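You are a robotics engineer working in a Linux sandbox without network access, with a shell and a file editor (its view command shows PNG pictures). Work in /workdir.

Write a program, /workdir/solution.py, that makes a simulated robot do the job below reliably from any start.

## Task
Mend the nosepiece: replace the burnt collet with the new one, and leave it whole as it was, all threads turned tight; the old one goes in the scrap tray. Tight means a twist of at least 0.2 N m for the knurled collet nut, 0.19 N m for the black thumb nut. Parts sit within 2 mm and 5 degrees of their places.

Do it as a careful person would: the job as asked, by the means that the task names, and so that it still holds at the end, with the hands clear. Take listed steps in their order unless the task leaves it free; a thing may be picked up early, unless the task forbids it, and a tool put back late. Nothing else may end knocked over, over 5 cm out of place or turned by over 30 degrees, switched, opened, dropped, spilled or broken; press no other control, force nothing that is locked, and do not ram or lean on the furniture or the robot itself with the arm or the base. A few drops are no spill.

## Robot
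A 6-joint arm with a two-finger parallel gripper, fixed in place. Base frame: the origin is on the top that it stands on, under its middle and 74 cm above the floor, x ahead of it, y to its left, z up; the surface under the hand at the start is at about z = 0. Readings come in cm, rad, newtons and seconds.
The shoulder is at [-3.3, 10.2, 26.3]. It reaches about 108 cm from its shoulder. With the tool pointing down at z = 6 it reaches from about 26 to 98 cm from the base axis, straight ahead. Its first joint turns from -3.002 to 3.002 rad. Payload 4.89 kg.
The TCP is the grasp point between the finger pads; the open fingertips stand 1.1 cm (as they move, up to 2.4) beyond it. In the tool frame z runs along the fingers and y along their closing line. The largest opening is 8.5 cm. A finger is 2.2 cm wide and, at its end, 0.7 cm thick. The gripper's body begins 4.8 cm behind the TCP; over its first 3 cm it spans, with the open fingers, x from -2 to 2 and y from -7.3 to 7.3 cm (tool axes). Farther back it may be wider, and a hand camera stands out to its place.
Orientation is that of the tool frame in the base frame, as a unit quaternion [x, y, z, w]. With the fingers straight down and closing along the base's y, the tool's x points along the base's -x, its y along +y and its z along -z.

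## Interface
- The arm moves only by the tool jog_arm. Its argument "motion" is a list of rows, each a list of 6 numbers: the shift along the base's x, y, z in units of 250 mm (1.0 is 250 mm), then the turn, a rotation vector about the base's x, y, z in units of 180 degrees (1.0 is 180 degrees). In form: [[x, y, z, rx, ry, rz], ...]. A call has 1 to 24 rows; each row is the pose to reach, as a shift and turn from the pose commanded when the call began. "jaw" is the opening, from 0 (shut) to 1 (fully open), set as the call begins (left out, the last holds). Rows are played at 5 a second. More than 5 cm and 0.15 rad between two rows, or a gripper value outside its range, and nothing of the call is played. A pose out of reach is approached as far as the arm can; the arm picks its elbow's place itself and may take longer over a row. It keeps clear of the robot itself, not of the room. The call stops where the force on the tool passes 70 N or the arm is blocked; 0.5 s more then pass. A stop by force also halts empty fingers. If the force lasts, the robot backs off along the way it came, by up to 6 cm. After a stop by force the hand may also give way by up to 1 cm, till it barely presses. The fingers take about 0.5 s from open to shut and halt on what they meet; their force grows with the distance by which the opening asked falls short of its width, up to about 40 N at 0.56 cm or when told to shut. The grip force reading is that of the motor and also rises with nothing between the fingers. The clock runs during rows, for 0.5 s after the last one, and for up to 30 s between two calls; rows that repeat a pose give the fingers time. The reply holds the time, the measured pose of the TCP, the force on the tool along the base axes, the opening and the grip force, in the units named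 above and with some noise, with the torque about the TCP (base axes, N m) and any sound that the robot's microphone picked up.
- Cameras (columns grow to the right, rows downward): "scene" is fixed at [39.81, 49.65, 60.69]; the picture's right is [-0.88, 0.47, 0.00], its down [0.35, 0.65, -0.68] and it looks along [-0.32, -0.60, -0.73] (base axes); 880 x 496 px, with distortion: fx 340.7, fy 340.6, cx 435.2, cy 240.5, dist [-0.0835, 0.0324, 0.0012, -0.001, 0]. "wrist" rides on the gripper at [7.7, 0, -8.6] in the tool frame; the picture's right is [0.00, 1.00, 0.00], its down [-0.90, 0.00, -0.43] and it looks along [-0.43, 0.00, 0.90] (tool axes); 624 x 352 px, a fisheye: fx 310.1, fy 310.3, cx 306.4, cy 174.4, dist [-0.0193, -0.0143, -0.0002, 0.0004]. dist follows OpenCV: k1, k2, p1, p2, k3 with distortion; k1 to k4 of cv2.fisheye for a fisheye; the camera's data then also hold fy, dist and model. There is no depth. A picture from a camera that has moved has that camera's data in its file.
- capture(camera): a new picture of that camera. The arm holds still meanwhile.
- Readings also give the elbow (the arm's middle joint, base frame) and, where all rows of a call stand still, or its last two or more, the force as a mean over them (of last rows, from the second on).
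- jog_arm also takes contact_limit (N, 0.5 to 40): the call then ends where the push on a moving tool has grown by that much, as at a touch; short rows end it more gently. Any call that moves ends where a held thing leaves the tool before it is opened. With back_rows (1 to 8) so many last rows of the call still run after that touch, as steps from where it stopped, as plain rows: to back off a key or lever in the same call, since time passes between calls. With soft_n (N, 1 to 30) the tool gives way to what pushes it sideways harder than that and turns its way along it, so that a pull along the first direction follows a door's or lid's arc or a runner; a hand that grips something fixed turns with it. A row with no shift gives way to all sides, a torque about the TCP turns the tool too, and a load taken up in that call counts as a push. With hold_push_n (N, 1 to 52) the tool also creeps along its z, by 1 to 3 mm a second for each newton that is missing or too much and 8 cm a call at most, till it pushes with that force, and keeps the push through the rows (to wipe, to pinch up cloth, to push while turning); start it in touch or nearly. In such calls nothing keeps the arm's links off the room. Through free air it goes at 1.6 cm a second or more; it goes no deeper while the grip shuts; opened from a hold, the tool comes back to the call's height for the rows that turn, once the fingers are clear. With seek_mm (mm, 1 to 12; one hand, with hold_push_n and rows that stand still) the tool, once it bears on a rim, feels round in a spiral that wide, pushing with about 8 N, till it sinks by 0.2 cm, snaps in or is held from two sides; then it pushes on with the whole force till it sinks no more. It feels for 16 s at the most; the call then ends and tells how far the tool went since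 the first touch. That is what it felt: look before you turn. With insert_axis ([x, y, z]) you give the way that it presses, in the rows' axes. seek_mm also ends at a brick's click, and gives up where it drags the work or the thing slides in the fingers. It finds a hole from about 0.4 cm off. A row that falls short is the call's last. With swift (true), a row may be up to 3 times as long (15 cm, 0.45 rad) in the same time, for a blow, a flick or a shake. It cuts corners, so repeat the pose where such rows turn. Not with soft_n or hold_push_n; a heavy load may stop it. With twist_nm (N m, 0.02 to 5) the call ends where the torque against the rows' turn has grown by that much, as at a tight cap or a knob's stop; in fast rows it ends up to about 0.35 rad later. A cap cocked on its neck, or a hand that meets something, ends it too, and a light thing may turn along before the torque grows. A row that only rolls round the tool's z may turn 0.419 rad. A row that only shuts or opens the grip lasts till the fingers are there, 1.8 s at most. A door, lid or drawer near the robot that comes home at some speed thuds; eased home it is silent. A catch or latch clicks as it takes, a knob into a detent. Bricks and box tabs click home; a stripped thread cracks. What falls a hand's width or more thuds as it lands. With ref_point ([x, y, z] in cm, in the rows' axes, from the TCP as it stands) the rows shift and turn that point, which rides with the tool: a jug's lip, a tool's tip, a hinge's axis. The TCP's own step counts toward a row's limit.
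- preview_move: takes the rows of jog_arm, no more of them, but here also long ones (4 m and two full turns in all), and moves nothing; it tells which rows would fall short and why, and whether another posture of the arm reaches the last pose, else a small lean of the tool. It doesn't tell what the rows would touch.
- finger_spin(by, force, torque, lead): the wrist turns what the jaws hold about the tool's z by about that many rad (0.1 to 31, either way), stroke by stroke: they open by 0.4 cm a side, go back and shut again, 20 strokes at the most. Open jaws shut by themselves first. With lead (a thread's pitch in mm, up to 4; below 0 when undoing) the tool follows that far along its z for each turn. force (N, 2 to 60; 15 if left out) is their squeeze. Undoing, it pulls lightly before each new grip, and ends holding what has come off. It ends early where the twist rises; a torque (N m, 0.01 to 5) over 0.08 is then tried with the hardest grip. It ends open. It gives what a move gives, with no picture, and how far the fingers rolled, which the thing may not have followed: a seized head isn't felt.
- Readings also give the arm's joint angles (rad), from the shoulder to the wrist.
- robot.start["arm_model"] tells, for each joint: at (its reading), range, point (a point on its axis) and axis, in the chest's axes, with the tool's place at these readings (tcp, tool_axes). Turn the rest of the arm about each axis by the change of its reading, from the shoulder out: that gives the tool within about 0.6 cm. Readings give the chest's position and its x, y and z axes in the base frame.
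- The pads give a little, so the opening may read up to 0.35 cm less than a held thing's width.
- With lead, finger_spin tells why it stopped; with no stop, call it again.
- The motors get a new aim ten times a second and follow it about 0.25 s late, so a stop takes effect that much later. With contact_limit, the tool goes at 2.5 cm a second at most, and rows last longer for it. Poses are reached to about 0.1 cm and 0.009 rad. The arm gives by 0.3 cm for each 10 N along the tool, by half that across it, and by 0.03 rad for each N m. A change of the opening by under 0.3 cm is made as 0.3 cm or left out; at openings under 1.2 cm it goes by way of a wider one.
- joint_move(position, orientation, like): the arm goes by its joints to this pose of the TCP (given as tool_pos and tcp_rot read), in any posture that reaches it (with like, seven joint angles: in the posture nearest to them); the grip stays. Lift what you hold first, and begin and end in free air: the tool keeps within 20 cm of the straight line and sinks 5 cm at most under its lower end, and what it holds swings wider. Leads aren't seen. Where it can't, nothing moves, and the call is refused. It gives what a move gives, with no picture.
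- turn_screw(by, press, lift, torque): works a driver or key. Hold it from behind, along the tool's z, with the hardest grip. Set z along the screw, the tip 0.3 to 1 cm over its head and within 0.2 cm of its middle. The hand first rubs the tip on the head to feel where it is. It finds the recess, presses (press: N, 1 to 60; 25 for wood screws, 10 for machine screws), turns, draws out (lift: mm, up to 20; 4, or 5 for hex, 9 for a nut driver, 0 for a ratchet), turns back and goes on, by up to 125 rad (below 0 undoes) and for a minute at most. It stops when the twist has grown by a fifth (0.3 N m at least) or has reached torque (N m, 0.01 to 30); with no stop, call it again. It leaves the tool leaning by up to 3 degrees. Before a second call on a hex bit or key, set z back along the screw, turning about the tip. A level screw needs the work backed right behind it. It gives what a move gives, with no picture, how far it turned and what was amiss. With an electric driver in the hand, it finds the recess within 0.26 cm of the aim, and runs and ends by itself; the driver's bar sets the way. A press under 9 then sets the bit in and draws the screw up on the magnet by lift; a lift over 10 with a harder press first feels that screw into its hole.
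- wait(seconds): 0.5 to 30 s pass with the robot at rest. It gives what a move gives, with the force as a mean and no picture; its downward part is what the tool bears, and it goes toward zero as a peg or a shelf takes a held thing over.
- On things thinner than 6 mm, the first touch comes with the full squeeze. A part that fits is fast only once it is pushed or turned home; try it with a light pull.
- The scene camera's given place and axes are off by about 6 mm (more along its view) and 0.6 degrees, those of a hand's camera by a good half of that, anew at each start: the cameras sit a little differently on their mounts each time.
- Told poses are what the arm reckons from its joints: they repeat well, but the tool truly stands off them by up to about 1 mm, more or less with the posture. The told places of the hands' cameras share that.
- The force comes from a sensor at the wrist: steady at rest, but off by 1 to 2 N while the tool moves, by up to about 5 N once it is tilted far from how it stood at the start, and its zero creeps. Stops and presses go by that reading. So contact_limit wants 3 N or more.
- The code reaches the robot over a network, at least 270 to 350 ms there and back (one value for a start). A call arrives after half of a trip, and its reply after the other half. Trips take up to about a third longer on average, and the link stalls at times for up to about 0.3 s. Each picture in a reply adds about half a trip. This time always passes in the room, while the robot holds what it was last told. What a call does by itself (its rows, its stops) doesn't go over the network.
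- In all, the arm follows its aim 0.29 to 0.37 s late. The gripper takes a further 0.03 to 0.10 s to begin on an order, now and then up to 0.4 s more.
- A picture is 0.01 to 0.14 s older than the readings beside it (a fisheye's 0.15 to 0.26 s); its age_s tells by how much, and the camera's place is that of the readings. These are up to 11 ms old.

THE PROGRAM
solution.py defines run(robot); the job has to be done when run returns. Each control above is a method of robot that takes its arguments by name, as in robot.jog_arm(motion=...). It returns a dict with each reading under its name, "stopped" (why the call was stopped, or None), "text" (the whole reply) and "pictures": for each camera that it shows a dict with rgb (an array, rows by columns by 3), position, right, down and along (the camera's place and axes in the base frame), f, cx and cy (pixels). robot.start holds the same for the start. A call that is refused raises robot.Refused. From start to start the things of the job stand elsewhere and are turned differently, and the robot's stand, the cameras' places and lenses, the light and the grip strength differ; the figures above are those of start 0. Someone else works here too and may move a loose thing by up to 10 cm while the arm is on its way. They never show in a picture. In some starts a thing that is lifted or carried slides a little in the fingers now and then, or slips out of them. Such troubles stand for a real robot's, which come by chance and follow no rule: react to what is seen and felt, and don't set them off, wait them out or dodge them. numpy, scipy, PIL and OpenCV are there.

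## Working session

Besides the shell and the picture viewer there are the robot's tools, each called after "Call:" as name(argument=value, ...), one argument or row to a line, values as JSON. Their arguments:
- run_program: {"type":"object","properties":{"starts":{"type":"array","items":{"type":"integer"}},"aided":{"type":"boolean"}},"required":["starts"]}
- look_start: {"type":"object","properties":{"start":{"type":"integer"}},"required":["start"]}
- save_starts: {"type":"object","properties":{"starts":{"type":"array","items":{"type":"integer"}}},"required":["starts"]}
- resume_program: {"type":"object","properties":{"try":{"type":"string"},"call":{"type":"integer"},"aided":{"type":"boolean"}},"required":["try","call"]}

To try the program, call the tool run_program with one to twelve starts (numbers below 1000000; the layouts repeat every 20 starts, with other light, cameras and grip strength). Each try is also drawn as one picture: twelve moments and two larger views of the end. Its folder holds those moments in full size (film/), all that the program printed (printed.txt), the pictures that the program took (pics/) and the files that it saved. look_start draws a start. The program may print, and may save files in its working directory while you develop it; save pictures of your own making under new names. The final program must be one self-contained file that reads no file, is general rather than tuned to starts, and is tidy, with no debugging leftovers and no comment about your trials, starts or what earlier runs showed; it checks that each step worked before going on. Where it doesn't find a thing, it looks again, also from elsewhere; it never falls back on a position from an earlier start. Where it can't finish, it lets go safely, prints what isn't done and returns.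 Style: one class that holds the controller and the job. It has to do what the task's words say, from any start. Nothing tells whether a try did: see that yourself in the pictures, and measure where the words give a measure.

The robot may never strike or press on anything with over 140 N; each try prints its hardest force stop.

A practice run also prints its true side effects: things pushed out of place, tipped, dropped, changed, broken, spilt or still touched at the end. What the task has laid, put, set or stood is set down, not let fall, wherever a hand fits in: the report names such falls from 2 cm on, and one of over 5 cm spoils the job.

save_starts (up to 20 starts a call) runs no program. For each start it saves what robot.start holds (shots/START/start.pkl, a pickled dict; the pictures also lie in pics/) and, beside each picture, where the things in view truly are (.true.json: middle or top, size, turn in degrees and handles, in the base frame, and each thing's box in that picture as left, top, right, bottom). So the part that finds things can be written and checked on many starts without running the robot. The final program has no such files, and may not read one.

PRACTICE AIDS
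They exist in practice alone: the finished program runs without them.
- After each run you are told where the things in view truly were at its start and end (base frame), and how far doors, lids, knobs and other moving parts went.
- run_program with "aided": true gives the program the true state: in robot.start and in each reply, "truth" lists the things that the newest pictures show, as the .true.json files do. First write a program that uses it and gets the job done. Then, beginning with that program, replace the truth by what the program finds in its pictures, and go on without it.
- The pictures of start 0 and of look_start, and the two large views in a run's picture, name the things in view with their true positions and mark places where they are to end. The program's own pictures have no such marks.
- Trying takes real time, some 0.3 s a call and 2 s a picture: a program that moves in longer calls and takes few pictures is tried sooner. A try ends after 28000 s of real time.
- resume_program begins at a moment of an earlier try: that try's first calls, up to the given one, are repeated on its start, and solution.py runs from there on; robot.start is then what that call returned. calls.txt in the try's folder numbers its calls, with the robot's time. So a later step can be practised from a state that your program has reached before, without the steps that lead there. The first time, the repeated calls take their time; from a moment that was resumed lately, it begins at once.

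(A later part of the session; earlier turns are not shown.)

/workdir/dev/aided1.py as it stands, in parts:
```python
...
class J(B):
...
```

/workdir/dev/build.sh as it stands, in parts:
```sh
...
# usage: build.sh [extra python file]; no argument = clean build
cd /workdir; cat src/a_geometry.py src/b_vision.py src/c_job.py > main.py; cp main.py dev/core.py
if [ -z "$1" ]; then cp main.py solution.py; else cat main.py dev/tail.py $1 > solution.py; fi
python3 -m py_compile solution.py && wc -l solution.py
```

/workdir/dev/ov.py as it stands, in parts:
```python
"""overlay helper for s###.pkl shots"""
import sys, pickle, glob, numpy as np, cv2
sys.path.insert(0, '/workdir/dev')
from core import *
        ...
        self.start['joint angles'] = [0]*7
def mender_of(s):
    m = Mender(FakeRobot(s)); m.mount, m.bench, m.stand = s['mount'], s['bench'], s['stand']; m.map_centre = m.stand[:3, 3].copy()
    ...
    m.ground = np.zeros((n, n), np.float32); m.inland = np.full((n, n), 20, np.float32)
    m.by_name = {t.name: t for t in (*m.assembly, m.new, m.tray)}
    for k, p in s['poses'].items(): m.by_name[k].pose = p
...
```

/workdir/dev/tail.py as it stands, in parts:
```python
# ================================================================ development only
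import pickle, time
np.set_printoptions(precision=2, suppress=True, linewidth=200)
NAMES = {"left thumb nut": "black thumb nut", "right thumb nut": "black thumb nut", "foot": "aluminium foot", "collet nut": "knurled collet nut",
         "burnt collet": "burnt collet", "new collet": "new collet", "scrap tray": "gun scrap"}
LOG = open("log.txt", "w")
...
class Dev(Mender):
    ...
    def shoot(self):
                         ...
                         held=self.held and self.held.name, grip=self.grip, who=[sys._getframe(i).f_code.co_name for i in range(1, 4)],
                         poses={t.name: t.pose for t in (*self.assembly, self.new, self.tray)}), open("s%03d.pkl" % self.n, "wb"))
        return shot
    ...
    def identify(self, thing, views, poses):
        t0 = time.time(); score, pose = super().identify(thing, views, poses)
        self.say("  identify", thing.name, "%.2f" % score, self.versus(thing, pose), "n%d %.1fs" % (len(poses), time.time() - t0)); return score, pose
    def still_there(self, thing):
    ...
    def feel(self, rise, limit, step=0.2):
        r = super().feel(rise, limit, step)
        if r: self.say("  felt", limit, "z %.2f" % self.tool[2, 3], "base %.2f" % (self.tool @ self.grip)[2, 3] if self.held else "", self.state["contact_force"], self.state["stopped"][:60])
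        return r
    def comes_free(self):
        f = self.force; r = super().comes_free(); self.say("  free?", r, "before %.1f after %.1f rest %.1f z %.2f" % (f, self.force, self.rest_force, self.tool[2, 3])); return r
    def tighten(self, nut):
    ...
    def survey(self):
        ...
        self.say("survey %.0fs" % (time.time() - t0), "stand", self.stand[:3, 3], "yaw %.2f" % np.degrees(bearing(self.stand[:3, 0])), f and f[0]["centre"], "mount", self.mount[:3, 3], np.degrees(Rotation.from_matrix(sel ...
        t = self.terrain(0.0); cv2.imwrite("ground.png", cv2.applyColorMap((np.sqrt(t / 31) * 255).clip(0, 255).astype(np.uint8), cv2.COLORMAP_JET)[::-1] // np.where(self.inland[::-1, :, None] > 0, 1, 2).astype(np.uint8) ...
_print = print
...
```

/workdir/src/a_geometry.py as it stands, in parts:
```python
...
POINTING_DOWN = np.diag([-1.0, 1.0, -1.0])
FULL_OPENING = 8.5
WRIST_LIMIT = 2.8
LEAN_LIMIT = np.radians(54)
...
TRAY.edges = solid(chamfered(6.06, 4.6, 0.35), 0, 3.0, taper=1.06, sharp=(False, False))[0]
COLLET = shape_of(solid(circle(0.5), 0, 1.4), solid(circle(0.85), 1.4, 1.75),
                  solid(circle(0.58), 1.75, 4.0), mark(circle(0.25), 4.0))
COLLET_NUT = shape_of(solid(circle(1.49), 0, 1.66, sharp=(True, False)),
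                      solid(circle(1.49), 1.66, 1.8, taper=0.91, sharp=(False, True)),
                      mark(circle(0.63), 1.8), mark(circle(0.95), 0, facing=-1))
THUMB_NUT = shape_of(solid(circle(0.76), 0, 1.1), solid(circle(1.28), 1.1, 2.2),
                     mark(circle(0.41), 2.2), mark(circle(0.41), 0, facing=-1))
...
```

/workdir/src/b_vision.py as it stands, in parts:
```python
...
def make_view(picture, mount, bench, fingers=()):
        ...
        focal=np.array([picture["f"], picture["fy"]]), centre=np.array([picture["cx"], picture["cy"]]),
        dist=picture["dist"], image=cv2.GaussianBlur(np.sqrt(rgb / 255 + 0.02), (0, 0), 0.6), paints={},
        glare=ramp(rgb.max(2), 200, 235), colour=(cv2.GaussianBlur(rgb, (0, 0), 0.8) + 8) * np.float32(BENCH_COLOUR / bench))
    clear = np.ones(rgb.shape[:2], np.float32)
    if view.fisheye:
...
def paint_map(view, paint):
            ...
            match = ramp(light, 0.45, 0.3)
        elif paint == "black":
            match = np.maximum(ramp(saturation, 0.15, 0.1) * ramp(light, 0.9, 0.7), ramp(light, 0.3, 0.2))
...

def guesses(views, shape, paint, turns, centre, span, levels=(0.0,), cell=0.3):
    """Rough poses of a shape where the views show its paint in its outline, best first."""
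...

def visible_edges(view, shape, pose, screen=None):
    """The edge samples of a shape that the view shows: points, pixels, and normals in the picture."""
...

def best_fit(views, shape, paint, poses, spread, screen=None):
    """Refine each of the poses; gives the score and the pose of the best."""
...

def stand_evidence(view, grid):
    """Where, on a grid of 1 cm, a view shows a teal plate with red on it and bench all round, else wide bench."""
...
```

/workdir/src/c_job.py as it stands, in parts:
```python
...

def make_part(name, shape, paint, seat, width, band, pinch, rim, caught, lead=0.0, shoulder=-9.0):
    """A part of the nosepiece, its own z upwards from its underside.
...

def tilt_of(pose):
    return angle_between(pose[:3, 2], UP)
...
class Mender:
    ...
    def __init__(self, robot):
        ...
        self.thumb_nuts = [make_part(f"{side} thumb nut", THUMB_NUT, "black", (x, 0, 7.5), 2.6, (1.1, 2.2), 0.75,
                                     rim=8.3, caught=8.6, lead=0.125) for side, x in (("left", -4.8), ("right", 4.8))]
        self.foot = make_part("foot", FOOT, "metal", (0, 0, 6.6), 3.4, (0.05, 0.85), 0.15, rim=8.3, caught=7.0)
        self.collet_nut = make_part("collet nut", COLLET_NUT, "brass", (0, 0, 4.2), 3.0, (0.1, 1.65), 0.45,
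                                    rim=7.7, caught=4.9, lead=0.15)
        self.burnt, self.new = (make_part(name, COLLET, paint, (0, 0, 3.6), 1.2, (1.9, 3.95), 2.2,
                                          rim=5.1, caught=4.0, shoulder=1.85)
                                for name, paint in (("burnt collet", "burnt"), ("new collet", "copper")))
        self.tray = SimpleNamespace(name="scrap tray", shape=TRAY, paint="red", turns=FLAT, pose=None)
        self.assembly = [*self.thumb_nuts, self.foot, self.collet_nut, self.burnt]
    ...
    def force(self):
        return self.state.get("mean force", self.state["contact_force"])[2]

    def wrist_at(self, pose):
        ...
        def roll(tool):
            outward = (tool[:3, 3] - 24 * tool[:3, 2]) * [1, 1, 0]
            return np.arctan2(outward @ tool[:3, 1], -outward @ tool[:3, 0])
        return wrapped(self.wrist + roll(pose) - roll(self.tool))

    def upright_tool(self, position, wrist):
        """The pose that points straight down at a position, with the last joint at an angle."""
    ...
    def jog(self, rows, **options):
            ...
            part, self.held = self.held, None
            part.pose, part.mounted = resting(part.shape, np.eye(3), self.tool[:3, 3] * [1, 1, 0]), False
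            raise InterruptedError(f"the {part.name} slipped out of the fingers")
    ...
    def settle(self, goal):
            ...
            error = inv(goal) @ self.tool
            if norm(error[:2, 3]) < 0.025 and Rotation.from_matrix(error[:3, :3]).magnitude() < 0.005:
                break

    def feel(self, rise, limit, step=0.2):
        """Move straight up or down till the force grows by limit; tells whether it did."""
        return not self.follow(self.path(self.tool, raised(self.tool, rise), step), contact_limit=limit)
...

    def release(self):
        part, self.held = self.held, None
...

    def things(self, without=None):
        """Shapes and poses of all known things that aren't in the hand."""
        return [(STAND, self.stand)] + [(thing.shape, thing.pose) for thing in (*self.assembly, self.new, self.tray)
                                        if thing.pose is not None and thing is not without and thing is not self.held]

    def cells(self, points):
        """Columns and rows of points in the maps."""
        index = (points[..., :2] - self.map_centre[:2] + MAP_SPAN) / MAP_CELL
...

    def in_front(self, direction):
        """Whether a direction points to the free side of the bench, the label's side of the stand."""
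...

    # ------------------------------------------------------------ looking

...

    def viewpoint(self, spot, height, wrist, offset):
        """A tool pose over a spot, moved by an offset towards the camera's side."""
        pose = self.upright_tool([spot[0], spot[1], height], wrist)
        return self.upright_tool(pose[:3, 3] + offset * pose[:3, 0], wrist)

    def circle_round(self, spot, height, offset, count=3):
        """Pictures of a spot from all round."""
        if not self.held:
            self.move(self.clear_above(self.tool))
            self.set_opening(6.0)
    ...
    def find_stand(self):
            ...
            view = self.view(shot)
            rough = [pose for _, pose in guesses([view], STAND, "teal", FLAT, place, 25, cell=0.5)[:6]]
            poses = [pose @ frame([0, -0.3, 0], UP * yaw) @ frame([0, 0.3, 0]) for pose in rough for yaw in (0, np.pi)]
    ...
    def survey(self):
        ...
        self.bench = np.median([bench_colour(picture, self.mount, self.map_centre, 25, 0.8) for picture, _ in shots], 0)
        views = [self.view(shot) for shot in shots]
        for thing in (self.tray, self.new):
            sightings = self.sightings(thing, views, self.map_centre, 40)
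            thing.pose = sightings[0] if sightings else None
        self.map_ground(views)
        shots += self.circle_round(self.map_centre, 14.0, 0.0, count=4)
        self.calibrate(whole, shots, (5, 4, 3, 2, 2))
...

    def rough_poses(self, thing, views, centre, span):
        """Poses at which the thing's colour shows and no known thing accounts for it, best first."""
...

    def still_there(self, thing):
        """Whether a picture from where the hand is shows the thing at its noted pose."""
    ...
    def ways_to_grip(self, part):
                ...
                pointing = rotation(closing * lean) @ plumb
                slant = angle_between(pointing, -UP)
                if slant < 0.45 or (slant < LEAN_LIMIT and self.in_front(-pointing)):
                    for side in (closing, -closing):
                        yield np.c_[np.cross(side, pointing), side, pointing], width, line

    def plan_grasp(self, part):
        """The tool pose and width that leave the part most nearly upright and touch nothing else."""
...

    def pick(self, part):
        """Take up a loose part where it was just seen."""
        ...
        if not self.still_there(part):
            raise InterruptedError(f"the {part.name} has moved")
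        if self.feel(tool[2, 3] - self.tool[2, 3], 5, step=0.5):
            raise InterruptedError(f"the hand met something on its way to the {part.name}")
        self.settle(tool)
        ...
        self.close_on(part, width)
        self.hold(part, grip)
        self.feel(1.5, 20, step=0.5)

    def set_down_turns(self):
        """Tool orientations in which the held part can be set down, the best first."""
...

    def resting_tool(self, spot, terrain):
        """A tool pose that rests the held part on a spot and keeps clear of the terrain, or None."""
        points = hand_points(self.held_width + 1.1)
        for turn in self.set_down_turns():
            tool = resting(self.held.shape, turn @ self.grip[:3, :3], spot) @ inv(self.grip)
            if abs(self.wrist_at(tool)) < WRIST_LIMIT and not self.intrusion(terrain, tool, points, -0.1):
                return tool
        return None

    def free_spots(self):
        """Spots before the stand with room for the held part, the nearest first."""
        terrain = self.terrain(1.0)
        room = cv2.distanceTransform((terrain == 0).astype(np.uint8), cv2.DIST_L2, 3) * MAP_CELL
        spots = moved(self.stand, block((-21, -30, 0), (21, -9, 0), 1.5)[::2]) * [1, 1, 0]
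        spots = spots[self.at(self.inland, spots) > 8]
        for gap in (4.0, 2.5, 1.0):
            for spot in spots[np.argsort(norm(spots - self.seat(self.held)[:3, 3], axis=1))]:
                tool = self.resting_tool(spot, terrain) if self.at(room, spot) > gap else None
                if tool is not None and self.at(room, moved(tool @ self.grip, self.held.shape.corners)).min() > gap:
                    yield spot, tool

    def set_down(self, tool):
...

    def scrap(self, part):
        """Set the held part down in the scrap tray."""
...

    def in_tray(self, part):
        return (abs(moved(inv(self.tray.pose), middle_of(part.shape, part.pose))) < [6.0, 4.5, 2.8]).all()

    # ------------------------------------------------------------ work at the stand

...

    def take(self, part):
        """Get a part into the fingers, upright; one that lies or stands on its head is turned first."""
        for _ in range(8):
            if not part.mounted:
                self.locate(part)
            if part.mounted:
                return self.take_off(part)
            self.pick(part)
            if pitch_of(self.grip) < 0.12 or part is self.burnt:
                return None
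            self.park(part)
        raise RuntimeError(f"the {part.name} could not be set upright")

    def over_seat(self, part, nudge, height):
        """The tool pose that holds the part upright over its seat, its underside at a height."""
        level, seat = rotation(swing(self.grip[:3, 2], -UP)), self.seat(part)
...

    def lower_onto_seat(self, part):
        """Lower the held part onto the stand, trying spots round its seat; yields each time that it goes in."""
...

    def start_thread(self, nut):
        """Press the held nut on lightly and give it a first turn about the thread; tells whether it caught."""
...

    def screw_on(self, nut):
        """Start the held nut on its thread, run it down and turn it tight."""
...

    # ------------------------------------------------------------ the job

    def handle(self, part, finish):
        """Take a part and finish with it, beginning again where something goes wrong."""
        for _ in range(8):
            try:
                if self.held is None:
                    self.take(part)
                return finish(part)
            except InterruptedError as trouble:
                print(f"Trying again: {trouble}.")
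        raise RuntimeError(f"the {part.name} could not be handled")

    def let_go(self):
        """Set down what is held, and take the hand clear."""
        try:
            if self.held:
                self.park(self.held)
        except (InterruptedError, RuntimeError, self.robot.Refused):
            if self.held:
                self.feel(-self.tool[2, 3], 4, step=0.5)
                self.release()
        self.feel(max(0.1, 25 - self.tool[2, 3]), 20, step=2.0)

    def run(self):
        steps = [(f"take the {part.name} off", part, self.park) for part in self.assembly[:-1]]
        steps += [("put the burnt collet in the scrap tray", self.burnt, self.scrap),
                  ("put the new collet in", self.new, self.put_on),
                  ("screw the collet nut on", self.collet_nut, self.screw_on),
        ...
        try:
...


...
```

```bash
cd /workdir && python3 - <<'EOF'
import re
def sub(s, old, new):
    assert s.count(old) == 1, (s.count(old), old)
    return s.replace(old, new)
def between(s, a, b, new):
    i = s.index(a); j = s.index(b, i)
    return s[:i] + new + s[j:]

p='src/a_geometry.py'; s=open(p).read()
s=sub(s,"FULL_OPENING = 8.5\n","SHOULDER = np.array([6.0, 0.0, 26.3])\nFULL_OPENING = 8.5\n")
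s=between(s,"COLLET = shape_of(","COLLET_NUT = ",'''HOLDER = shape_of(solid(oblong(-5.5, 5.5, -2.8, 2.8), 0, 2.2))
COLLET = shape_of(solid(circle(0.46), 0, 1.43), solid(circle(0.85), 1.43, 1.75),
                  solid(circle(0.58), 1.75, 3.9, sharp=(True, False)),
                  solid(circle(0.58), 3.9, 4.0, taper=0.87, sharp=(False, True)), mark(circle(0.22), 4.0))
''')
s=sub(s,"solid(circle(0.76), 0, 1.1), solid(circle(1.28), 1.1, 2.2)","solid(circle(0.78), 0, 1.08), solid(circle(1.28), 1.08, 2.2)")
s=s.rstrip('\n')+'''


def arm_joints(tool):
    """Where the wrist's two joints and the forearm's end are with the tool at a pose."""
    wrist = tool[:3, 3] - 24.2 * tool[:3, 2]
    offset = wrist - SHOULDER
    left = heading(bearing(offset) + np.arccos(min(1.0, 13.4 / norm(offset[:2]))))
    knuckle = wrist + 10.0 * unit(np.cross(left, tool[:3, 2]))
    return wrist, knuckle, knuckle - 12.7 * left


def within_reach(tool):
    return 24 < norm(arm_joints(tool)[2] - SHOULDER) < 80.5


def arm_points(tool):
    """The underside of the wrist and of the forearm's end, as points in the tool frame."""
    wrist, knuckle, forearm = arm_joints(tool)
    spine = np.vstack([np.linspace(a, b, 4) for a, b in (
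        (wrist, knuckle), (knuckle, forearm), (forearm, forearm + 15 * unit(SHOULDER + 20 * UP - forearm)))])
    skin = np.array([5.5 * heading(angle) - 2 * UP for angle in all_round(6)] + [-5.5 * UP])
    return moved(inv(tool), (spine[:, None] + skin).reshape(-1, 3))


'''
open(p,'w').write(s)

p='src/b_vision.py'; s=open(p).read()
s=sub(s,'''        elif paint == "black":''','''        elif paint == "white":
            match = ramp(light, 1.2, 1.5)
        elif paint == "black":''')
s=sub(s,'''dist=picture["dist"], image=cv2.GaussianBlur(np.sqrt(rgb / 255 + 0.02), (0, 0), 0.6), paints={},
        glare=ramp(rgb.max(2), 200, 235), colour=''','''dist=picture["dist"], image=cv2.GaussianBlur(np.sqrt(rgb / 255 + 0.02), (0, 0), 0.6),
        paints={}, glare=ramp(rgb.max(2), 200, 235),
        colour=''')
open(p,'w').write(s)

p='src/c_job.py'; s=open(p).read()
s=between(s,"def make_part(","def tilt_of",'''def make_thing(name, shape, paint, turns=FLAT, **more):
    """A thing to look for. pose is None while it is lost, and last is the place to search from."""
    return SimpleNamespace(name=name, shape=shape, paint=paint, turns=turns, pose=None, last=None, **more)


def make_part(name, shape, paint, seat, width, band, pinch, rim, caught, lead=0.0, shoulder=-9.0):
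    """A part of the nosepiece, its own z upwards from its underside.

    seat is its place on the stand. It is gripped width wide on a band of heights, the fingertips at
    pinch and clear of a shoulder. Lowered onto the stand off its axis, it meets a rim at that height;
    it is in once it is lower than caught. lead is the pitch of its thread.
    """
    return make_thing(name, shape, paint, FOOT_TURNS if shape is FOOT else STANDING + LYING, seat=seat, width=width,
                      band=band, pinch=pinch, rim=rim, caught=caught, lead=lead, shoulder=shoulder,
                      mounted=False, misses=[])


''')
s=sub(s,"rim=8.3, caught=8.6","rim=8.23, caught=8.6"); s=sub(s,"rim=8.3, caught=7.0","rim=8.23, caught=7.0")
s=sub(s,"rim=7.7,","rim=7.6,"); s=sub(s,"rim=5.1,","rim=5.03,")
s=sub(s,'''self.tray = SimpleNamespace(name="scrap tray", shape=TRAY, paint="red", turns=FLAT, pose=None)''',
 '''self.tray, self.holder = make_thing("scrap tray", TRAY, "red"), make_thing("collet holder", HOLDER, "white")''')
s=sub(s,'''            outward = (tool[:3, 3] - 24 * tool[:3, 2]) * [1, 1, 0]
''','''            outward = np.subtract(*arm_joints(tool)[:2])
''')
s=sub(s,'''    def upright_tool(''','''    def can_take(self, pose):
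        return abs(self.wrist_at(pose)) < WRIST_LIMIT and within_reach(pose)

    def upright_tool(''')
s=sub(s,'''part.pose, part.mounted = resting(part.shape, np.eye(3), self.tool[:3, 3] * [1, 1, 0]), False''',
 '''part.pose, part.last, part.mounted = None, self.tool[:3, 3], False''')
s=sub(s,'''< 0.005:
                break
''','''< 0.005:
                return
        if norm(error[:3, 3]) > 0.5:
            raise InterruptedError("the arm fell short of its aim")
''')
s=between(s,"    def things(","    def cells(",'''    def things(self, without=None):
        """Shapes and poses of all known things that aren't in the hand."""
        return [(STAND, self.stand)] + [
            (thing.shape, thing.pose) for thing in (*self.assembly, self.new, self.tray, self.holder)
            if thing.pose is not None and thing is not without and thing is not self.held]

''')
s=between(s,"    def in_front(","    # ------------------------------------------------------------ looking",'''    def crowding(self, terrain, tool, points, gap):
        """The intrusion of the hand's points and, where the hand leans, of the arm."""
        leaning = tool[2, 2] > -0.95
        return self.intrusion(terrain, tool, np.vstack([points, arm_points(tool)]) if leaning else points, gap)

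''')
s=between(s,"    def viewpoint(","    def circle_round(",'''    def viewpoint(self, spot, height, wrist, offset):
        """A tool pose over a spot, moved by an offset towards the camera's side and then into reach."""
        pose = self.upright_tool([spot[0], spot[1], height], wrist)
        position = pose[:3, 3] + offset * pose[:3, 0]
        while not within_reach(frame(position, POINTING_DOWN)):
            position += heading(bearing(position)) * np.sign(60 - norm(position[:2]))
        return self.upright_tool(position, wrist)

''')
s=between(s,"        views = [self.view(shot) for shot in shots]\n        for thing in (self.tray, self.new):","        shots += self.circle_round",'''        views = [self.view(shot) for shot in shots]
        self.map_ground(views)
        for thing in (self.tray, self.holder, self.new):
            thing.pose = next(iter(self.sightings(thing, views, self.map_centre, 40)), None)
        self.map_ground(views)
''')
s=between(s,"    def rough_poses(","    def still_there(",'''    def could_lie(self, points):
        """Which of the points are over the open bench; tall things such as the leaflet bear lookalikes."""
        return ((self.at(cv2.dilate(self.ground, np.ones((9, 9))), points) < 12) & (self.at(self.inland, points) > 0)
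                & (moved(inv(self.stand), points)[..., 1] < 28))

    def rough_poses(self, thing, views, centre, span):
        """Poses at which the thing's colour shows and no known thing accounts for it, best first."""
        def allowed(points):
            return self.could_lie(points) & (norm(points - self.map_centre, axis=-1) > 9 * (thing.turns is FLAT))

        if thing.turns is FLAT:
            return [pose for _, pose in guesses(views, thing.shape, thing.paint, FLAT, centre, span, allowed, cell=0.5)]
        others = joined([(shape, pose) for shape, pose in self.things(thing) if shape not in (TRAY, HOLDER)])
        masked = [SimpleNamespace(**{**vars(view), "clear": view.clear.copy()}) for view in views]
        for view, whole in zip(masked, views):
            view.paints = {thing.paint: paint_map(whole, thing.paint)}
            for _, corners in others.solids[1:]:
                cv2.fillConvexPoly(view.clear, cv2.convexHull(project(view, corners).round().astype(np.int32)), 0)
        found = guesses(masked, thing.shape, thing.paint, thing.turns, centre, span, allowed, levels=(0.0, 1.0, 2.5))
        return [pose for value, pose in found if value > 0.05]

    def identify(self, thing, views, poses):
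        """The score and pose of the best fit that rests on something, starting from each of the poses."""
        screen, support = joined(self.things(thing)), self.terrain(0.8, thing)
        spread = (1, 1, 0, 0, 0, 0.2) if thing.turns is FLAT else (0.5, 0.5, 0.4, 0.3, 0.3, 0.3)

        def rests(pose):
            points = moved(pose, thing.shape.edges[:, :3])
            return (self.could_lie(points.mean(0)) and points[:, 2].min() > -0.5
                    and (points[:, 2] - self.at(support, points)).min() < 0.6)

        score, pose = best_fit(views, thing.shape, thing.paint, poses, spread, screen, rests)
        if pose is not None and abs(pose[2, 2]) > 0.997 and thing.turns is not FLAT:
            basis = frame(middle_of(thing.shape, pose))
            pose = basis @ frame(turn=swing(pose[:3, 2], UP * pose[2, 2])) @ inv(basis) @ pose
            pose = adjust(views, thing.shape, pose, (0.3, 0.3, 0.2, 0, 0, 0.1), (3, 2, 2), screen=screen)[0]
        return score, pose

    def sightings(self, thing, views, centre, span):
        """Poses at which views from afar may show the thing, best first."""
        groups = {}
        for pose in self.rough_poses(thing, views, centre, span):
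            spot = tuple(middle_of(thing.shape, pose)[:2])
            groups.setdefault(next((key for key in groups if norm(np.subtract(key, spot)) < 3), spot), []).append(pose)
        starts = [poses[:16] for poses in list(groups.values())[:5]] + [self.near_seat(thing, centre, span)]
        fits = [self.identify(thing, views, poses) for poses in starts]
        return [pose for score, pose in sorted(fits, key=lambda fit: -fit[0]) if score > 0.7 * GOOD_FIT]

    def near_seat(self, thing, centre, span):
        """The poses of a part on its seat and just over it, if that is within a span of a centre."""
        if thing.turns is FLAT or norm(self.seat(thing)[:2, 3] - centre[:2]) > span:
            return []
        return [raised(self.seat(thing), height) for height in (0.0, 0.6)]

    def inspect(self, thing, pose):
        """Look closely round a pose; tells whether the thing is there, and notes its true pose."""
        spot = middle_of(thing.shape, pose)
        height = 14.0 if thing is self.tray or thing is self.foot else 9.0
        views = [self.view(shot) for shot in self.circle_round(spot, height + pose[2, 3] * 0.7, 2.0)]
        poses = [pose] + self.near_seat(thing, spot, 6) + self.rough_poses(thing, views, spot, 6)[:36]
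        score, found = self.identify(thing, views, poses)
        if score < GOOD_FIT:
            return False
        thing.pose = found
        if thing is not self.tray:
            offset = found[:3, 3] - self.seat(thing)[:3, 3]
            thing.mounted = norm(offset[:2]) < 0.35 and -0.3 < offset[2] < 1.2 and tilt_of(found) < 0.1
        return True

    def locate(self, thing):
        """Find a thing: where it was last, else wherever wider views from several places suggest."""
        if thing.pose is not None:
            pose, thing.last, thing.pose = thing.pose, thing.pose[:3, 3], None
            if self.inspect(thing, pose):
                return
        places = moved(self.stand, [[0, -3, 0], [0, -22, 0], [-22, -12, 0], [22, -12, 0], [-20, 10, 0], [20, 10, 0]])
        for place in places if thing.last is None else [thing.last, *places]:
            views = [self.view(shot) for shot in self.circle_round(place, 20.0, 2.0)]
            if any(self.inspect(thing, pose) for pose in self.sightings(thing, views, place, 32)[:3]):
                return
        raise RuntimeError(f"the {thing.name} is nowhere to be seen")

''')
s=sub(s,"if shape not in (TRAY, HOLDER)])","if shape is not TRAY and shape is not HOLDER])")
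s=sub(s,'''                slant = angle_between(pointing, -UP)
                if slant < 0.45 or (slant < LEAN_LIMIT and self.in_front(-pointing)):
''','''                if angle_between(pointing, -UP) < LEAN_LIMIT:
''')
s=between(s,"    def plan_grasp(","    def pick(",'''    def grasps(self, part):
        """Tool poses and widths that would hold a loose part, each with its merit; best is to get it upright."""
        deepest = np.mean(part.band) - part.pinch
        for turn, width, line in self.ways_to_grip(part):
            tip, pads = tip_length(width), np.vstack(finger_blocks(width)[::4])
            rough = frame(line.mean(0) - tip * turn[:, 2], turn)
            if not self.can_take(rough):
                continue
            pitch, upward = pitch_of(inv(rough) @ part.pose), upward_of(inv(rough) @ part.pose)
            merit = 0.1 * turn[2, 0] - 2 * pitch - 0.03 * abs(self.wrist_at(rough)) - (width != part.width)
            for short, aside in block((0, -0.9, 0), (1.35, 0.9, 0), 0.16)[::2, :2]:
                tool = rough @ frame([aside, 0, deepest - short])
                grip, under = inv(tool) @ part.pose, moved(inv(tool), line)
                cover = np.mean((abs(under[:, 0]) < 1.05) & (under[:, 2] < tip - 0.08)) * norm(line[-1] - line[0])
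                drop = max(0.0, (moved(grip, part.shape.corners) @ upward).min() + 0.1 - (pads @ upward).min())
                near = moved(inv(grip), pads)
                on_shoulder = width == part.width and (near[norm(near[:, :2], axis=1) < 0.9, 2] < part.shoulder).any()
                if cover > 0.45 and drop < 0.5 and not on_shoulder:
                    yield merit + 0.8 * min(cover, 1.0) - 0.3 * (short + abs(aside) + drop), tool, width

    def plan_grasp(self, part):
        """The best grasp that touches nothing else and hasn't missed before."""
        tight, roomy = self.terrain(0.15, part), self.terrain(1.0, part)
        best = (-np.inf, None, None)
        for merit, tool, width in sorted(self.grasps(part), key=lambda grasp: -grasp[0]):
            if merit < best[0]:
                break
            points = np.vstack([*finger_blocks(width)[::4], hand_points(width + 1.1)])
            touching = self.crowding(tight, tool, points, 0.1)
            merit -= 4 * np.log1p(10 * touching) + 0.1 * np.log1p(self.crowding(roomy, tool, points, 0.1))
            merit -= 2 * sum(norm(tool[:3, 3] - miss[:3, 3]) < 1.5 and abs(tool[:3, 1] @ miss[:3, 1]) > 0.9
                             and tool[:3, 2] @ miss[:3, 2] > 0.9 for miss in part.misses)
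            if touching < 20 and merit > best[0]:
                best = merit, tool, width
        if best[1] is None:
            raise RuntimeError(f"the {part.name} lies where it can't be gripped")
        return best[1:]

''')
s=sub(s,'''            raise InterruptedError(f"the {part.name} has moved")
        if self.feel(tool''','''            raise InterruptedError(f"the {part.name} has moved")
        part.misses.append(tool)
        if self.feel(tool''')
s=sub(s,'''        self.hold(part, grip)
        self.feel(1.5, 20, step=0.5)
''','''        self.hold(part, grip)
        part.misses.clear()
        self.feel(1.5, 20, step=0.5)
''')
s=between(s,"    def set_down_turns(","    def free_spots(",'''    def resting_tool(self, spot, terrain):
        """A tool pose that rests the held part on a spot and keeps clear of the terrain, or None.

        A part that is laid on its side gets room at its top end for the grasp that will stand it up.
        """
        part, points, tools = self.held, hand_points(self.held_width + 1.1), []
        level = rotation(swing(upward_of(self.grip), -UP))
        for yaw in all_round(24) + bearing(self.stand[:3, 0]):
            pose = resting(part.shape, attitude(yaw) @ level @ self.grip[:3, :3], spot)
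            tool = pose @ inv(self.grip)
            tool = raised(tool, max(0.0, spot[2] - moved(tool, finger_blocks(self.held_width)[0])[:, 2].min()))
            needed, top = [tool], pose[:3, 2]
            if abs(top[2]) < 0.5 and part is not self.burnt:
                turn = attitude(bearing(top) + np.pi, np.cross(UP, top) * np.pi / 4)
                needed.append(frame(spot + 3 * UP + 2 * top, turn))
            if self.can_take(tool) and all(within_reach(need) and not self.crowding(terrain, need, points, -0.3)
                                           for need in needed):
                tools.append(tool)
        return min(tools, key=lambda tool: abs(self.wrist_at(tool)), default=None)

''')
s=between(s,"    def scrap(","    def in_tray(",'')
s=between(s,"    def in_tray(","    # ------------------------------------------------------------ work at the stand",'')
s=between(s,"    def take(self","    def over_seat(",'''    def take(self, part):
        if not self.held:
            (self.take_off if part.mounted else self.pick)(part)

    def take_upright(self, part):
        """Get a part into the fingers, upright; one that lies or stands on its head is turned first."""
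        for _ in range(7):
            self.take(part)
            if pitch_of(self.grip) < 0.12:
                return
            self.park(part)
            self.locate(part)
        raise RuntimeError(f"the {part.name} could not be set upright")

''')
s=between(s,"    def lower_onto_seat(","    def start_thread(",'''    def gauge_grip(self, part):
        """Touch the held part on the stand's rim to tell how far along the camera's line of sight it sits."""
        tool = self.over_seat(part, NUDGES[0], part.rim + 0.8)
        self.move(frame(0.75 * tool[:3, 1]) @ tool)
        if self.feel(-1.5, 4):
            sight = self.grip[:3, 3] - CAMERA
            self.grip = frame(sight / sight[2] * ((self.tool @ self.grip)[2, 3] - part.rim)) @ self.grip
        self.move(raised(self.tool, 0.8))

    def lower_onto_seat(self, part):
        """Lower the held part onto the stand, trying spots round its seat; yields each time that it goes in."""
        self.travel(self.clear_above(self.over_seat(part, NUDGES[0], part.rim + 1.0)))
        for attempt, nudge in enumerate(NUDGES):
            if attempt % 4 == 0:
                self.move(self.over_seat(part, nudge, part.rim + 0.8))
                before = self.grip
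                self.measure_grip()
                if pitch_of(self.grip) > 0.2:
                    break
                if attempt or self.grip is not before:
                    self.gauge_grip(part)
            self.settle(self.over_seat(part, nudge, part.rim + 0.45))
            self.rest_force = self.force
            for limit in (5, 8):
                self.feel(part.seat[2] - 0.5 - (self.tool @ self.grip)[2, 3], limit)
                height = (self.tool @ self.grip)[2, 3]
                if height < part.caught or height > part.rim - 0.4:
                    break
            if height < part.caught:
                yield
            self.feel(part.rim + 0.45 - (self.tool @ self.grip)[2, 3], 25, step=0.4)
        self.park(part)
        raise InterruptedError(f"the {part.name} would not go on")

    def is_seated(self, part):
        return not self.held and norm(part.pose[:3, 3] - self.seat(part)[:3, 3]) < 0.2 and tilt_of(part.pose) < 0.05

    def check_seated(self, part):
        self.move(self.clear_above(self.tool))
        part.pose = self.seat(part)
        self.locate(part)
        if not self.is_seated(part):
            raise InterruptedError(f"the {part.name} does not sit in its place")

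''')
s=between(s,"    def screw_on(","    def let_go(",'''    # ------------------------------------------------------------ the job

    def set_aside(self, part):
        """Get a part off the stand and onto the bench."""
        if self.held or (abs(moved(inv(self.stand), moved(part.pose, part.shape.corners)))[:, :2] < [11, 9]).all(1).any():
            self.take(part)
            self.park(part)

    def in_tray(self, part):
        return (abs(moved(inv(self.tray.pose), middle_of(part.shape, part.pose))) < [6.0, 4.5, 2.8]).all()

    def scrap(self, part):
        """Set a part down in the scrap tray, unless it is there."""
        self.locate(self.tray)
        if not self.held and self.in_tray(part):
            return
        self.take(part)
        tool = self.resting_tool(moved(self.tray.pose, 0.4 * UP), self.terrain(0.3))
        if tool is None:
            self.park(part)
            raise InterruptedError(f"the {part.name} has to be gripped anew")
        self.travel(self.clear_above(raised(tool, 8.0)))
        if not (self.still_there(self.tray) and self.set_down(tool)):
            raise InterruptedError("the scrap tray has moved")
        self.locate(part)
        if not self.in_tray(part):
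            raise InterruptedError(f"the {part.name} is not in the tray")

    def put_on(self, part):
        """Put the collet or the foot in its place, unless it is there."""
        if not self.is_seated(part):
            self.take_upright(part)
            next(self.lower_onto_seat(part))
            self.shift(-0.2)
            self.shift(0.2)
            self.release()
            self.check_seated(part)

    def screw_on(self, nut):
        """Start a nut on its thread, run it down and turn it tight."""
        self.take_upright(nut)
        next(True for _ in self.lower_onto_seat(nut) if self.start_thread(nut))
        self.release()
        torque = 0.0
        for _ in range(12):
            self.regrip(nut, -WRIST_LIMIT)
            if not self.roll(self.wrist - WRIST_LIMIT, nut.lead, twist_nm=0.12):
                torque = self.tighten(nut)
                if torque > TORQUE_LEAST:
                    break
        self.set_opening(nut.width + 1.1)
        self.check_seated(nut)
        if torque < TORQUE_LEAST:
            raise RuntimeError(f"the {nut.name} could not be turned tight")

    def handle(self, part, step):
        """Do a step with a part, looking for it and beginning again where something goes wrong."""
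        for _ in range(12):
            try:
                if not (self.held or part.mounted):
                    self.locate(part)
                return step(part)
            except InterruptedError as trouble:
                print(f"Trying again: {trouble}.")
        raise RuntimeError(f"the {part.name} could not be handled")

''')
s=sub(s,'part, self.park) for part','part, self.set_aside) for part')
s=sub(s,'''for nut in self.thumb_nuts]
''','''for nut in self.thumb_nuts]
        steps += [("see that the burnt collet is still in the tray", self.burnt, self.scrap)]
''')
s=sub(s,'guesses([view], STAND, "teal", FLAT, place, 25, cell=0.5)','guesses([view], STAND, "teal", FLAT, place, 25, cell=0.5)')
open(p,'w').write(s)

p='src/a_geometry.py'; s=open(p).read()
s=sub(s,"FULL_OPENING = 8.5\n","CAMERA = np.array([7.7, 0.0, -8.6])\nFULL_OPENING = 8.5\n")
open(p,'w').write(s)
p='src/b_vision.py'; s=open(p).read()
s=between(s,"def guesses(","def visible_edges(",'''def guesses(views, shape, paint, turns, centre, span, allowed=None, levels=(0.0,), cell=0.3):
    """Rough poses of a shape, at allowed places, where the views show its paint in its outline; best first."""
    plans, found = {}, []
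    places = 1 if allowed is None else allowed(ground_grid(centre, span, cell)).astype(np.float32)
    for turn in turns:
        pose = resting(shape, turn, np.zeros(3))
        half = int((abs(moved(pose, shape.corners)[:, :2]).max() + 1.2) / cell) + 2
        inside = np.zeros((2 * half + 1,) * 2, np.float32)
        for _, corners in shape.solids:
            outline = (moved(pose, corners)[:, :2] / cell + half).round().astype(np.int32)
            cv2.fillConvexPoly(inside, cv2.convexHull(outline), 1)
        around = cv2.dilate(inside, np.ones((3, 3)), iterations=max(2, round(0.9 / cell))) - inside
        for level in levels:
            z = round(2 * (level + min(middle_of(shape, pose)[2], 1.0))) / 2
            grid = ground_grid(centre, span, cell, z)
            if z not in plans:
                plans[z] = ground_plan(views, paint, grid)
            response = cv2.filter2D(plans[z], -1, inside / inside.sum() - around / around.sum()) * places
            for _ in range(4):
                _, value, _, (column, row) = cv2.minMaxLoc(response)
                found.append((value, frame([*grid[row, column, :2], level]) @ pose))
                cv2.circle(response, (column, row), half, 0, -1)
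    return sorted(found, key=lambda guess: -guess[0])


''')
s=between(s,"def best_fit(","def stand_evidence(",'''def best_fit(views, shape, paint, poses, spread, screen=None, possible=lambda pose: True):
    """Refine each of the poses; gives the score and the pose of the best that is possible."""
    def refined(starts, reaches):
        ends = [adjust(views, shape, pose, spread, reaches, screen=screen)[0] for pose in starts]
        fits = [(agreement(views, shape, pose, paint, screen), pose) for pose in ends if possible(pose)]
        return sorted(fits, key=lambda fit: -fit[0])

    finest = refined([pose for _, pose in refined(poses, (8, 5, 3))[:5]], (4, 3, 2, 2))
    return finest[0] if finest else (0.0, None)


''')
open(p,'w').write(s)

p='dev/tail.py'; s=open(p).read()
s=sub(s,'"scrap tray": "gun scrap"}','"scrap tray": "gun scrap", "collet holder": "white collet holder"}')
s=sub(s,"poses={t.name: t.pose for t in (*self.assembly, self.new, self.tray)})","wrist=self.wrist, poses={t.name: t.pose for t in (*self.assembly, self.new, self.tray, self.holder)})")
s=sub(s,'''        self.say("  identify"''','''        if score > 0.2 or sys._getframe(1).f_code.co_name == "inspect": self.say("  identify" if sys._getframe(1).f_code.co_name == "inspect" else "  sight"''')
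s=sub(s,"import pickle, time","import pickle, time, sys"); s=sub(s,"        import sys\n","")
s=sub(s,'''        t = self.terrain(0.0);''','''        pickle.dump((self.ground[::5, ::5].astype(np.float16), self.inland[::5, ::5].astype(np.float16)), open("ground.pkl", "wb"))
        t = self.terrain(0.0);''')
s=sub(s,'''    def release(self):''','''    def gauge_grip(self, part):
        g = self.grip; super().gauge_grip(part); self.say("  gauge", g[:3, 3], "->", self.grip[:3, 3])
    def release(self):''')
s=sub(s,'''self.state["contact_force"], self.state["stopped"][:60])''','''self.state["contact_force"])''')
s=sub(s,'''f = self.force; r = super().comes_free(); self.say("  free?", r, "before %.1f after %.1f rest %.1f z %.2f" % (f, self.force, self.rest_force, self.tool[2, 3])); return r''','''f = self.force; self.fs = []; r = super().comes_free(); self.say("  free?", r, "before %.1f pull %.1f rest %.1f z %.2f" % (f, self.fs[0], self.rest_force, self.tool[2, 3])); return r
    fs = []
    def shift(self, rise):
        super().shift(rise); self.fs.append(self.force)''')
open(p,'w').write(s)
p='dev/ov.py'; s=open(p).read()
s=sub(s,"(*m.assembly, m.new, m.tray)}","(*m.assembly, m.new, m.tray, m.holder)}")
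s=sub(s,"def mender_of(s):","def mender_of(s, run=None):")
s=sub(s,"    m.by_name =","    if run: m.ground, m.inland = (cv2.resize(c.astype(np.float32), (n, n), interpolation=cv2.INTER_NEAREST) for c in load(run + '/ground.pkl'))\n    m.by_name =")
open(p,'w').write(s)
EOF
dev/build.sh dev/x_full.py; cat > /tmp/t.py <<'EOF'
import sys,time; sys.path.insert(0,'/workdir/dev')
from ov import *
np.set_printoptions(precision=2,suppress=True)
for st in (4,6,12):
    S=[load(p) for p in sorted(glob.glob(f'runs/014_start{st}/s00*.pkl'))]
    m=mender_of(S[8]); m.tray.pose=m.new.pose=None; views=[view_of(s,S[8]['mount'],S[8]['bench']) for s in S[:5]]
    m.map_ground(views)
    for th in (m.tray,m.holder,m.new):
        t0=time.time(); old=m.identify
        def idf(*a):
            r=old(*a); print('   ',th.name,round(r[0],2),None if r[1] is None else middle_of(th.shape,r[1])); return r
        m.identify=idf; th.pose=m.sightings(th,views,m.map_centre,40)[0]; m.identify=old; print(time.time()-t0)
    print([t for s in S for t in s['truth'] if 'holder' in t['name']][0])
    m.map_ground(views); t0=time.time(); tool,w=m.plan_grasp(m.new); print(tool,time.time()-t0)
for n in (19,25,42):
    s=load(f'runs/014_start2/s{n:03d}.pkl'); m=mender_of(s); part=m.thumb_nuts[0]; t0=time.time()
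    tool,w=m.plan_grasp(part); g=inv(tool)@part.pose; print(np.degrees([tilt_of(part.pose),pitch_of(g)]),tool[:3,2],tool[:3,0],g[:3,3],time.time()-t0)
    m.held,m.grip,m.held_width=part,g,w; t0=time.time(); spot,t=next(m.free_spots()); print('  park',moved(inv(m.stand),spot),t[:3,2],np.degrees(tilt_of(t@g)),moved(t@g,part.shape.corners)[:,2].min(),time.time()-t0)
EOF
python3 /tmp/t.py
```

```text
1394 solution.py
    scrap tray 0.65 [ 62.58 -17.89   1.5 ]
    scrap tray 0.14 [ 55.01 -12.67   1.5 ]
    scrap tray 0.08 [ 69.41 -23.65   1.5 ]
    scrap tray 0.04 [ 70.77 -20.42   1.5 ]
    scrap tray 0.01 [ 61.39 -10.34   1.5 ]
    scrap tray 0.0 None
3.3029463291168213
    collet holder 0.51 [54.93 -3.    1.1 ]
    collet holder 0.13 [56.21 -0.34  1.1 ]
    collet holder 0.15 [52.17 -5.65  1.1 ]
    collet holder 0.17 [52.16 -0.34  1.1 ]
    collet holder 0.12 [102.62 -13.04   1.1 ]
    collet holder 0.0 None
2.609076738357544
    new collet 0.65 [57.41  4.45  2.09]
    new collet 0.08 [113.14 -14.44   2.61]
    new collet 0.0 None
    new collet 0.05 [ 63.6  -24.55   1.26]
    new collet 0.07 [ 56.27 -19.74   1.23]
    new collet 0.0 [74.97 -4.93  5.61]
4.962795972824097
{'name': 'white collet holder', 'centre': [55.0, -3.0, 1.1], 'size': [11.0, 5.6, 2.2], 'yaw': 180.0, 'tilt': 0, 'foot_top_z': [0.0, 2.2]}
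[[-1.    0.   -0.   57.41]
 [ 0.    1.   -0.    4.45]
 [ 0.   -0.   -1.    4.77]
 [ 0.    0.    0.    1.  ]] 1.1800191402435303
    scrap tray 0.69 [54.  -5.9  1.5]
    scrap tray 0.13 [41.16 -5.87  1.5 ]
    scrap tray 0.14 [61.39 -6.31  1.5 ]
    scrap tray 0.08 [63.19 -5.32  1.5 ]
    scrap tray 0.04 [42.9  -2.15  1.5 ]
    scrap tray 0.0 None
3.2258176803588867
    collet holder 0.58 [57.97  7.04  1.1 ]
    collet holder 0.28 [61.26  8.93  1.1 ]
    collet holder 0.16 [109.06 -21.93   1.1 ]
    collet holder 0.18 [54.57  5.16  1.1 ]
    collet holder 0.03 [101.46 -18.78   1.1 ]
    collet holder 0.0 None
2.78489089012146
    new collet 0.39 [58.71 15.13  0.79]
    new collet 0.06 [106.71 -20.65   4.38]
    new collet 0.08 [47.95 -2.37  1.61]
    new collet 0.06 [47.24 -8.31  1.05]
    new collet 0.06 [ 52.57 -10.56   1.17]
    new collet 0.0 [75.04  0.09  5.65]
6.625317096710205
{'name': 'white collet holder', 'centre': [58.0, 7.0, 1.1], 'size': [11.0, 5.6, 2.2], 'yaw': 165.0, 'tilt': 0, 'foot_top_z': [0.0, 2.2]}
[[-0.2  -0.96 -0.2  59.35]
 [-0.68  0.28 -0.68 17.3 ]
 [ 0.71  0.   -0.71  2.64]
 [ 0.    0.    0.    1.  ]] 0.3398611545562744
    scrap tray 0.6 [  6.06 -58.62   1.5 ]
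    scrap tray 0.15 [  6.36 -47.16   1.5 ]
    scrap tray 0.1 [  5.13 -67.33   1.5 ]
    scrap tray 0.06 [  7.96 -47.99   1.5 ]
    scrap tray 0.01 [ 11.19 -50.46   1.5 ]
    scrap tray 0.0 None
3.168409824371338
    collet holder 0.49 [ 21.89 -55.     1.1 ]
    collet holder 0.13 [ 24.58 -52.15   1.1 ]
    collet holder 0.23 [ 19.32 -57.72   1.1 ]
    collet holder 0.08 [   8.18 -100.18    1.1 ]
    collet holder 0.25 [ 24.56 -57.72   1.1 ]
    collet holder 0.0 None
3.0690090656280518
    new collet 0.46 [ 31.62 -78.23   1.98]
    new collet 0.06 [  2.32 -53.35   2.19]
    new collet 0.0 None
    new collet 0.0 [ 19.94 -74.98   5.56]
3.4470953941345215
{'name': 'white collet holder', 'centre': [22.0, -55.0, 1.1], 'size': [11.0, 5.6, 2.2], 'yaw': 90.0, 'tilt': 0, 'foot_top_z': [0.0, 2.2]}
[[ -0.5    0.87   0.    31.62]
 [  0.87   0.5   -0.   -78.23]
 [ -0.     0.    -1.     4.66]
 [  0.     0.     0.     1.  ]] 1.4946331977844238
[66.07 21.07] [ 0.7  -0.07 -0.71] [-0.7   0.07 -0.71] [-0.44  0.    3.07] 0.19970989227294922
  park [ -9.41 -11.8   -0.02] [-0.35  0.09 -0.93] 1.1590726150674588e-10 1.1447523931393823e-16 0.35636115074157715
[90.01 45.01] [-0.01  0.71 -0.71] [-0.01  0.71  0.71] [1.02 0.   2.84] 0.22637128829956055
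  park [ -9.41 -11.8   -0.02] [ 0.71 -0.   -0.71] 1.209357868270656e-10 5.1137027454834184e-17 0.3602433204650879
[180. 135.] [-0.71 -0.   -0.71] [-0.71  0.    0.71] [0.42 0.   0.96] 5.529415607452393
  park [ -9.41 -11.8   -0.02] [ 0.68 -0.18 -0.71] 90.00000000008275 0.24480888755864605 0.37989258766174316
```

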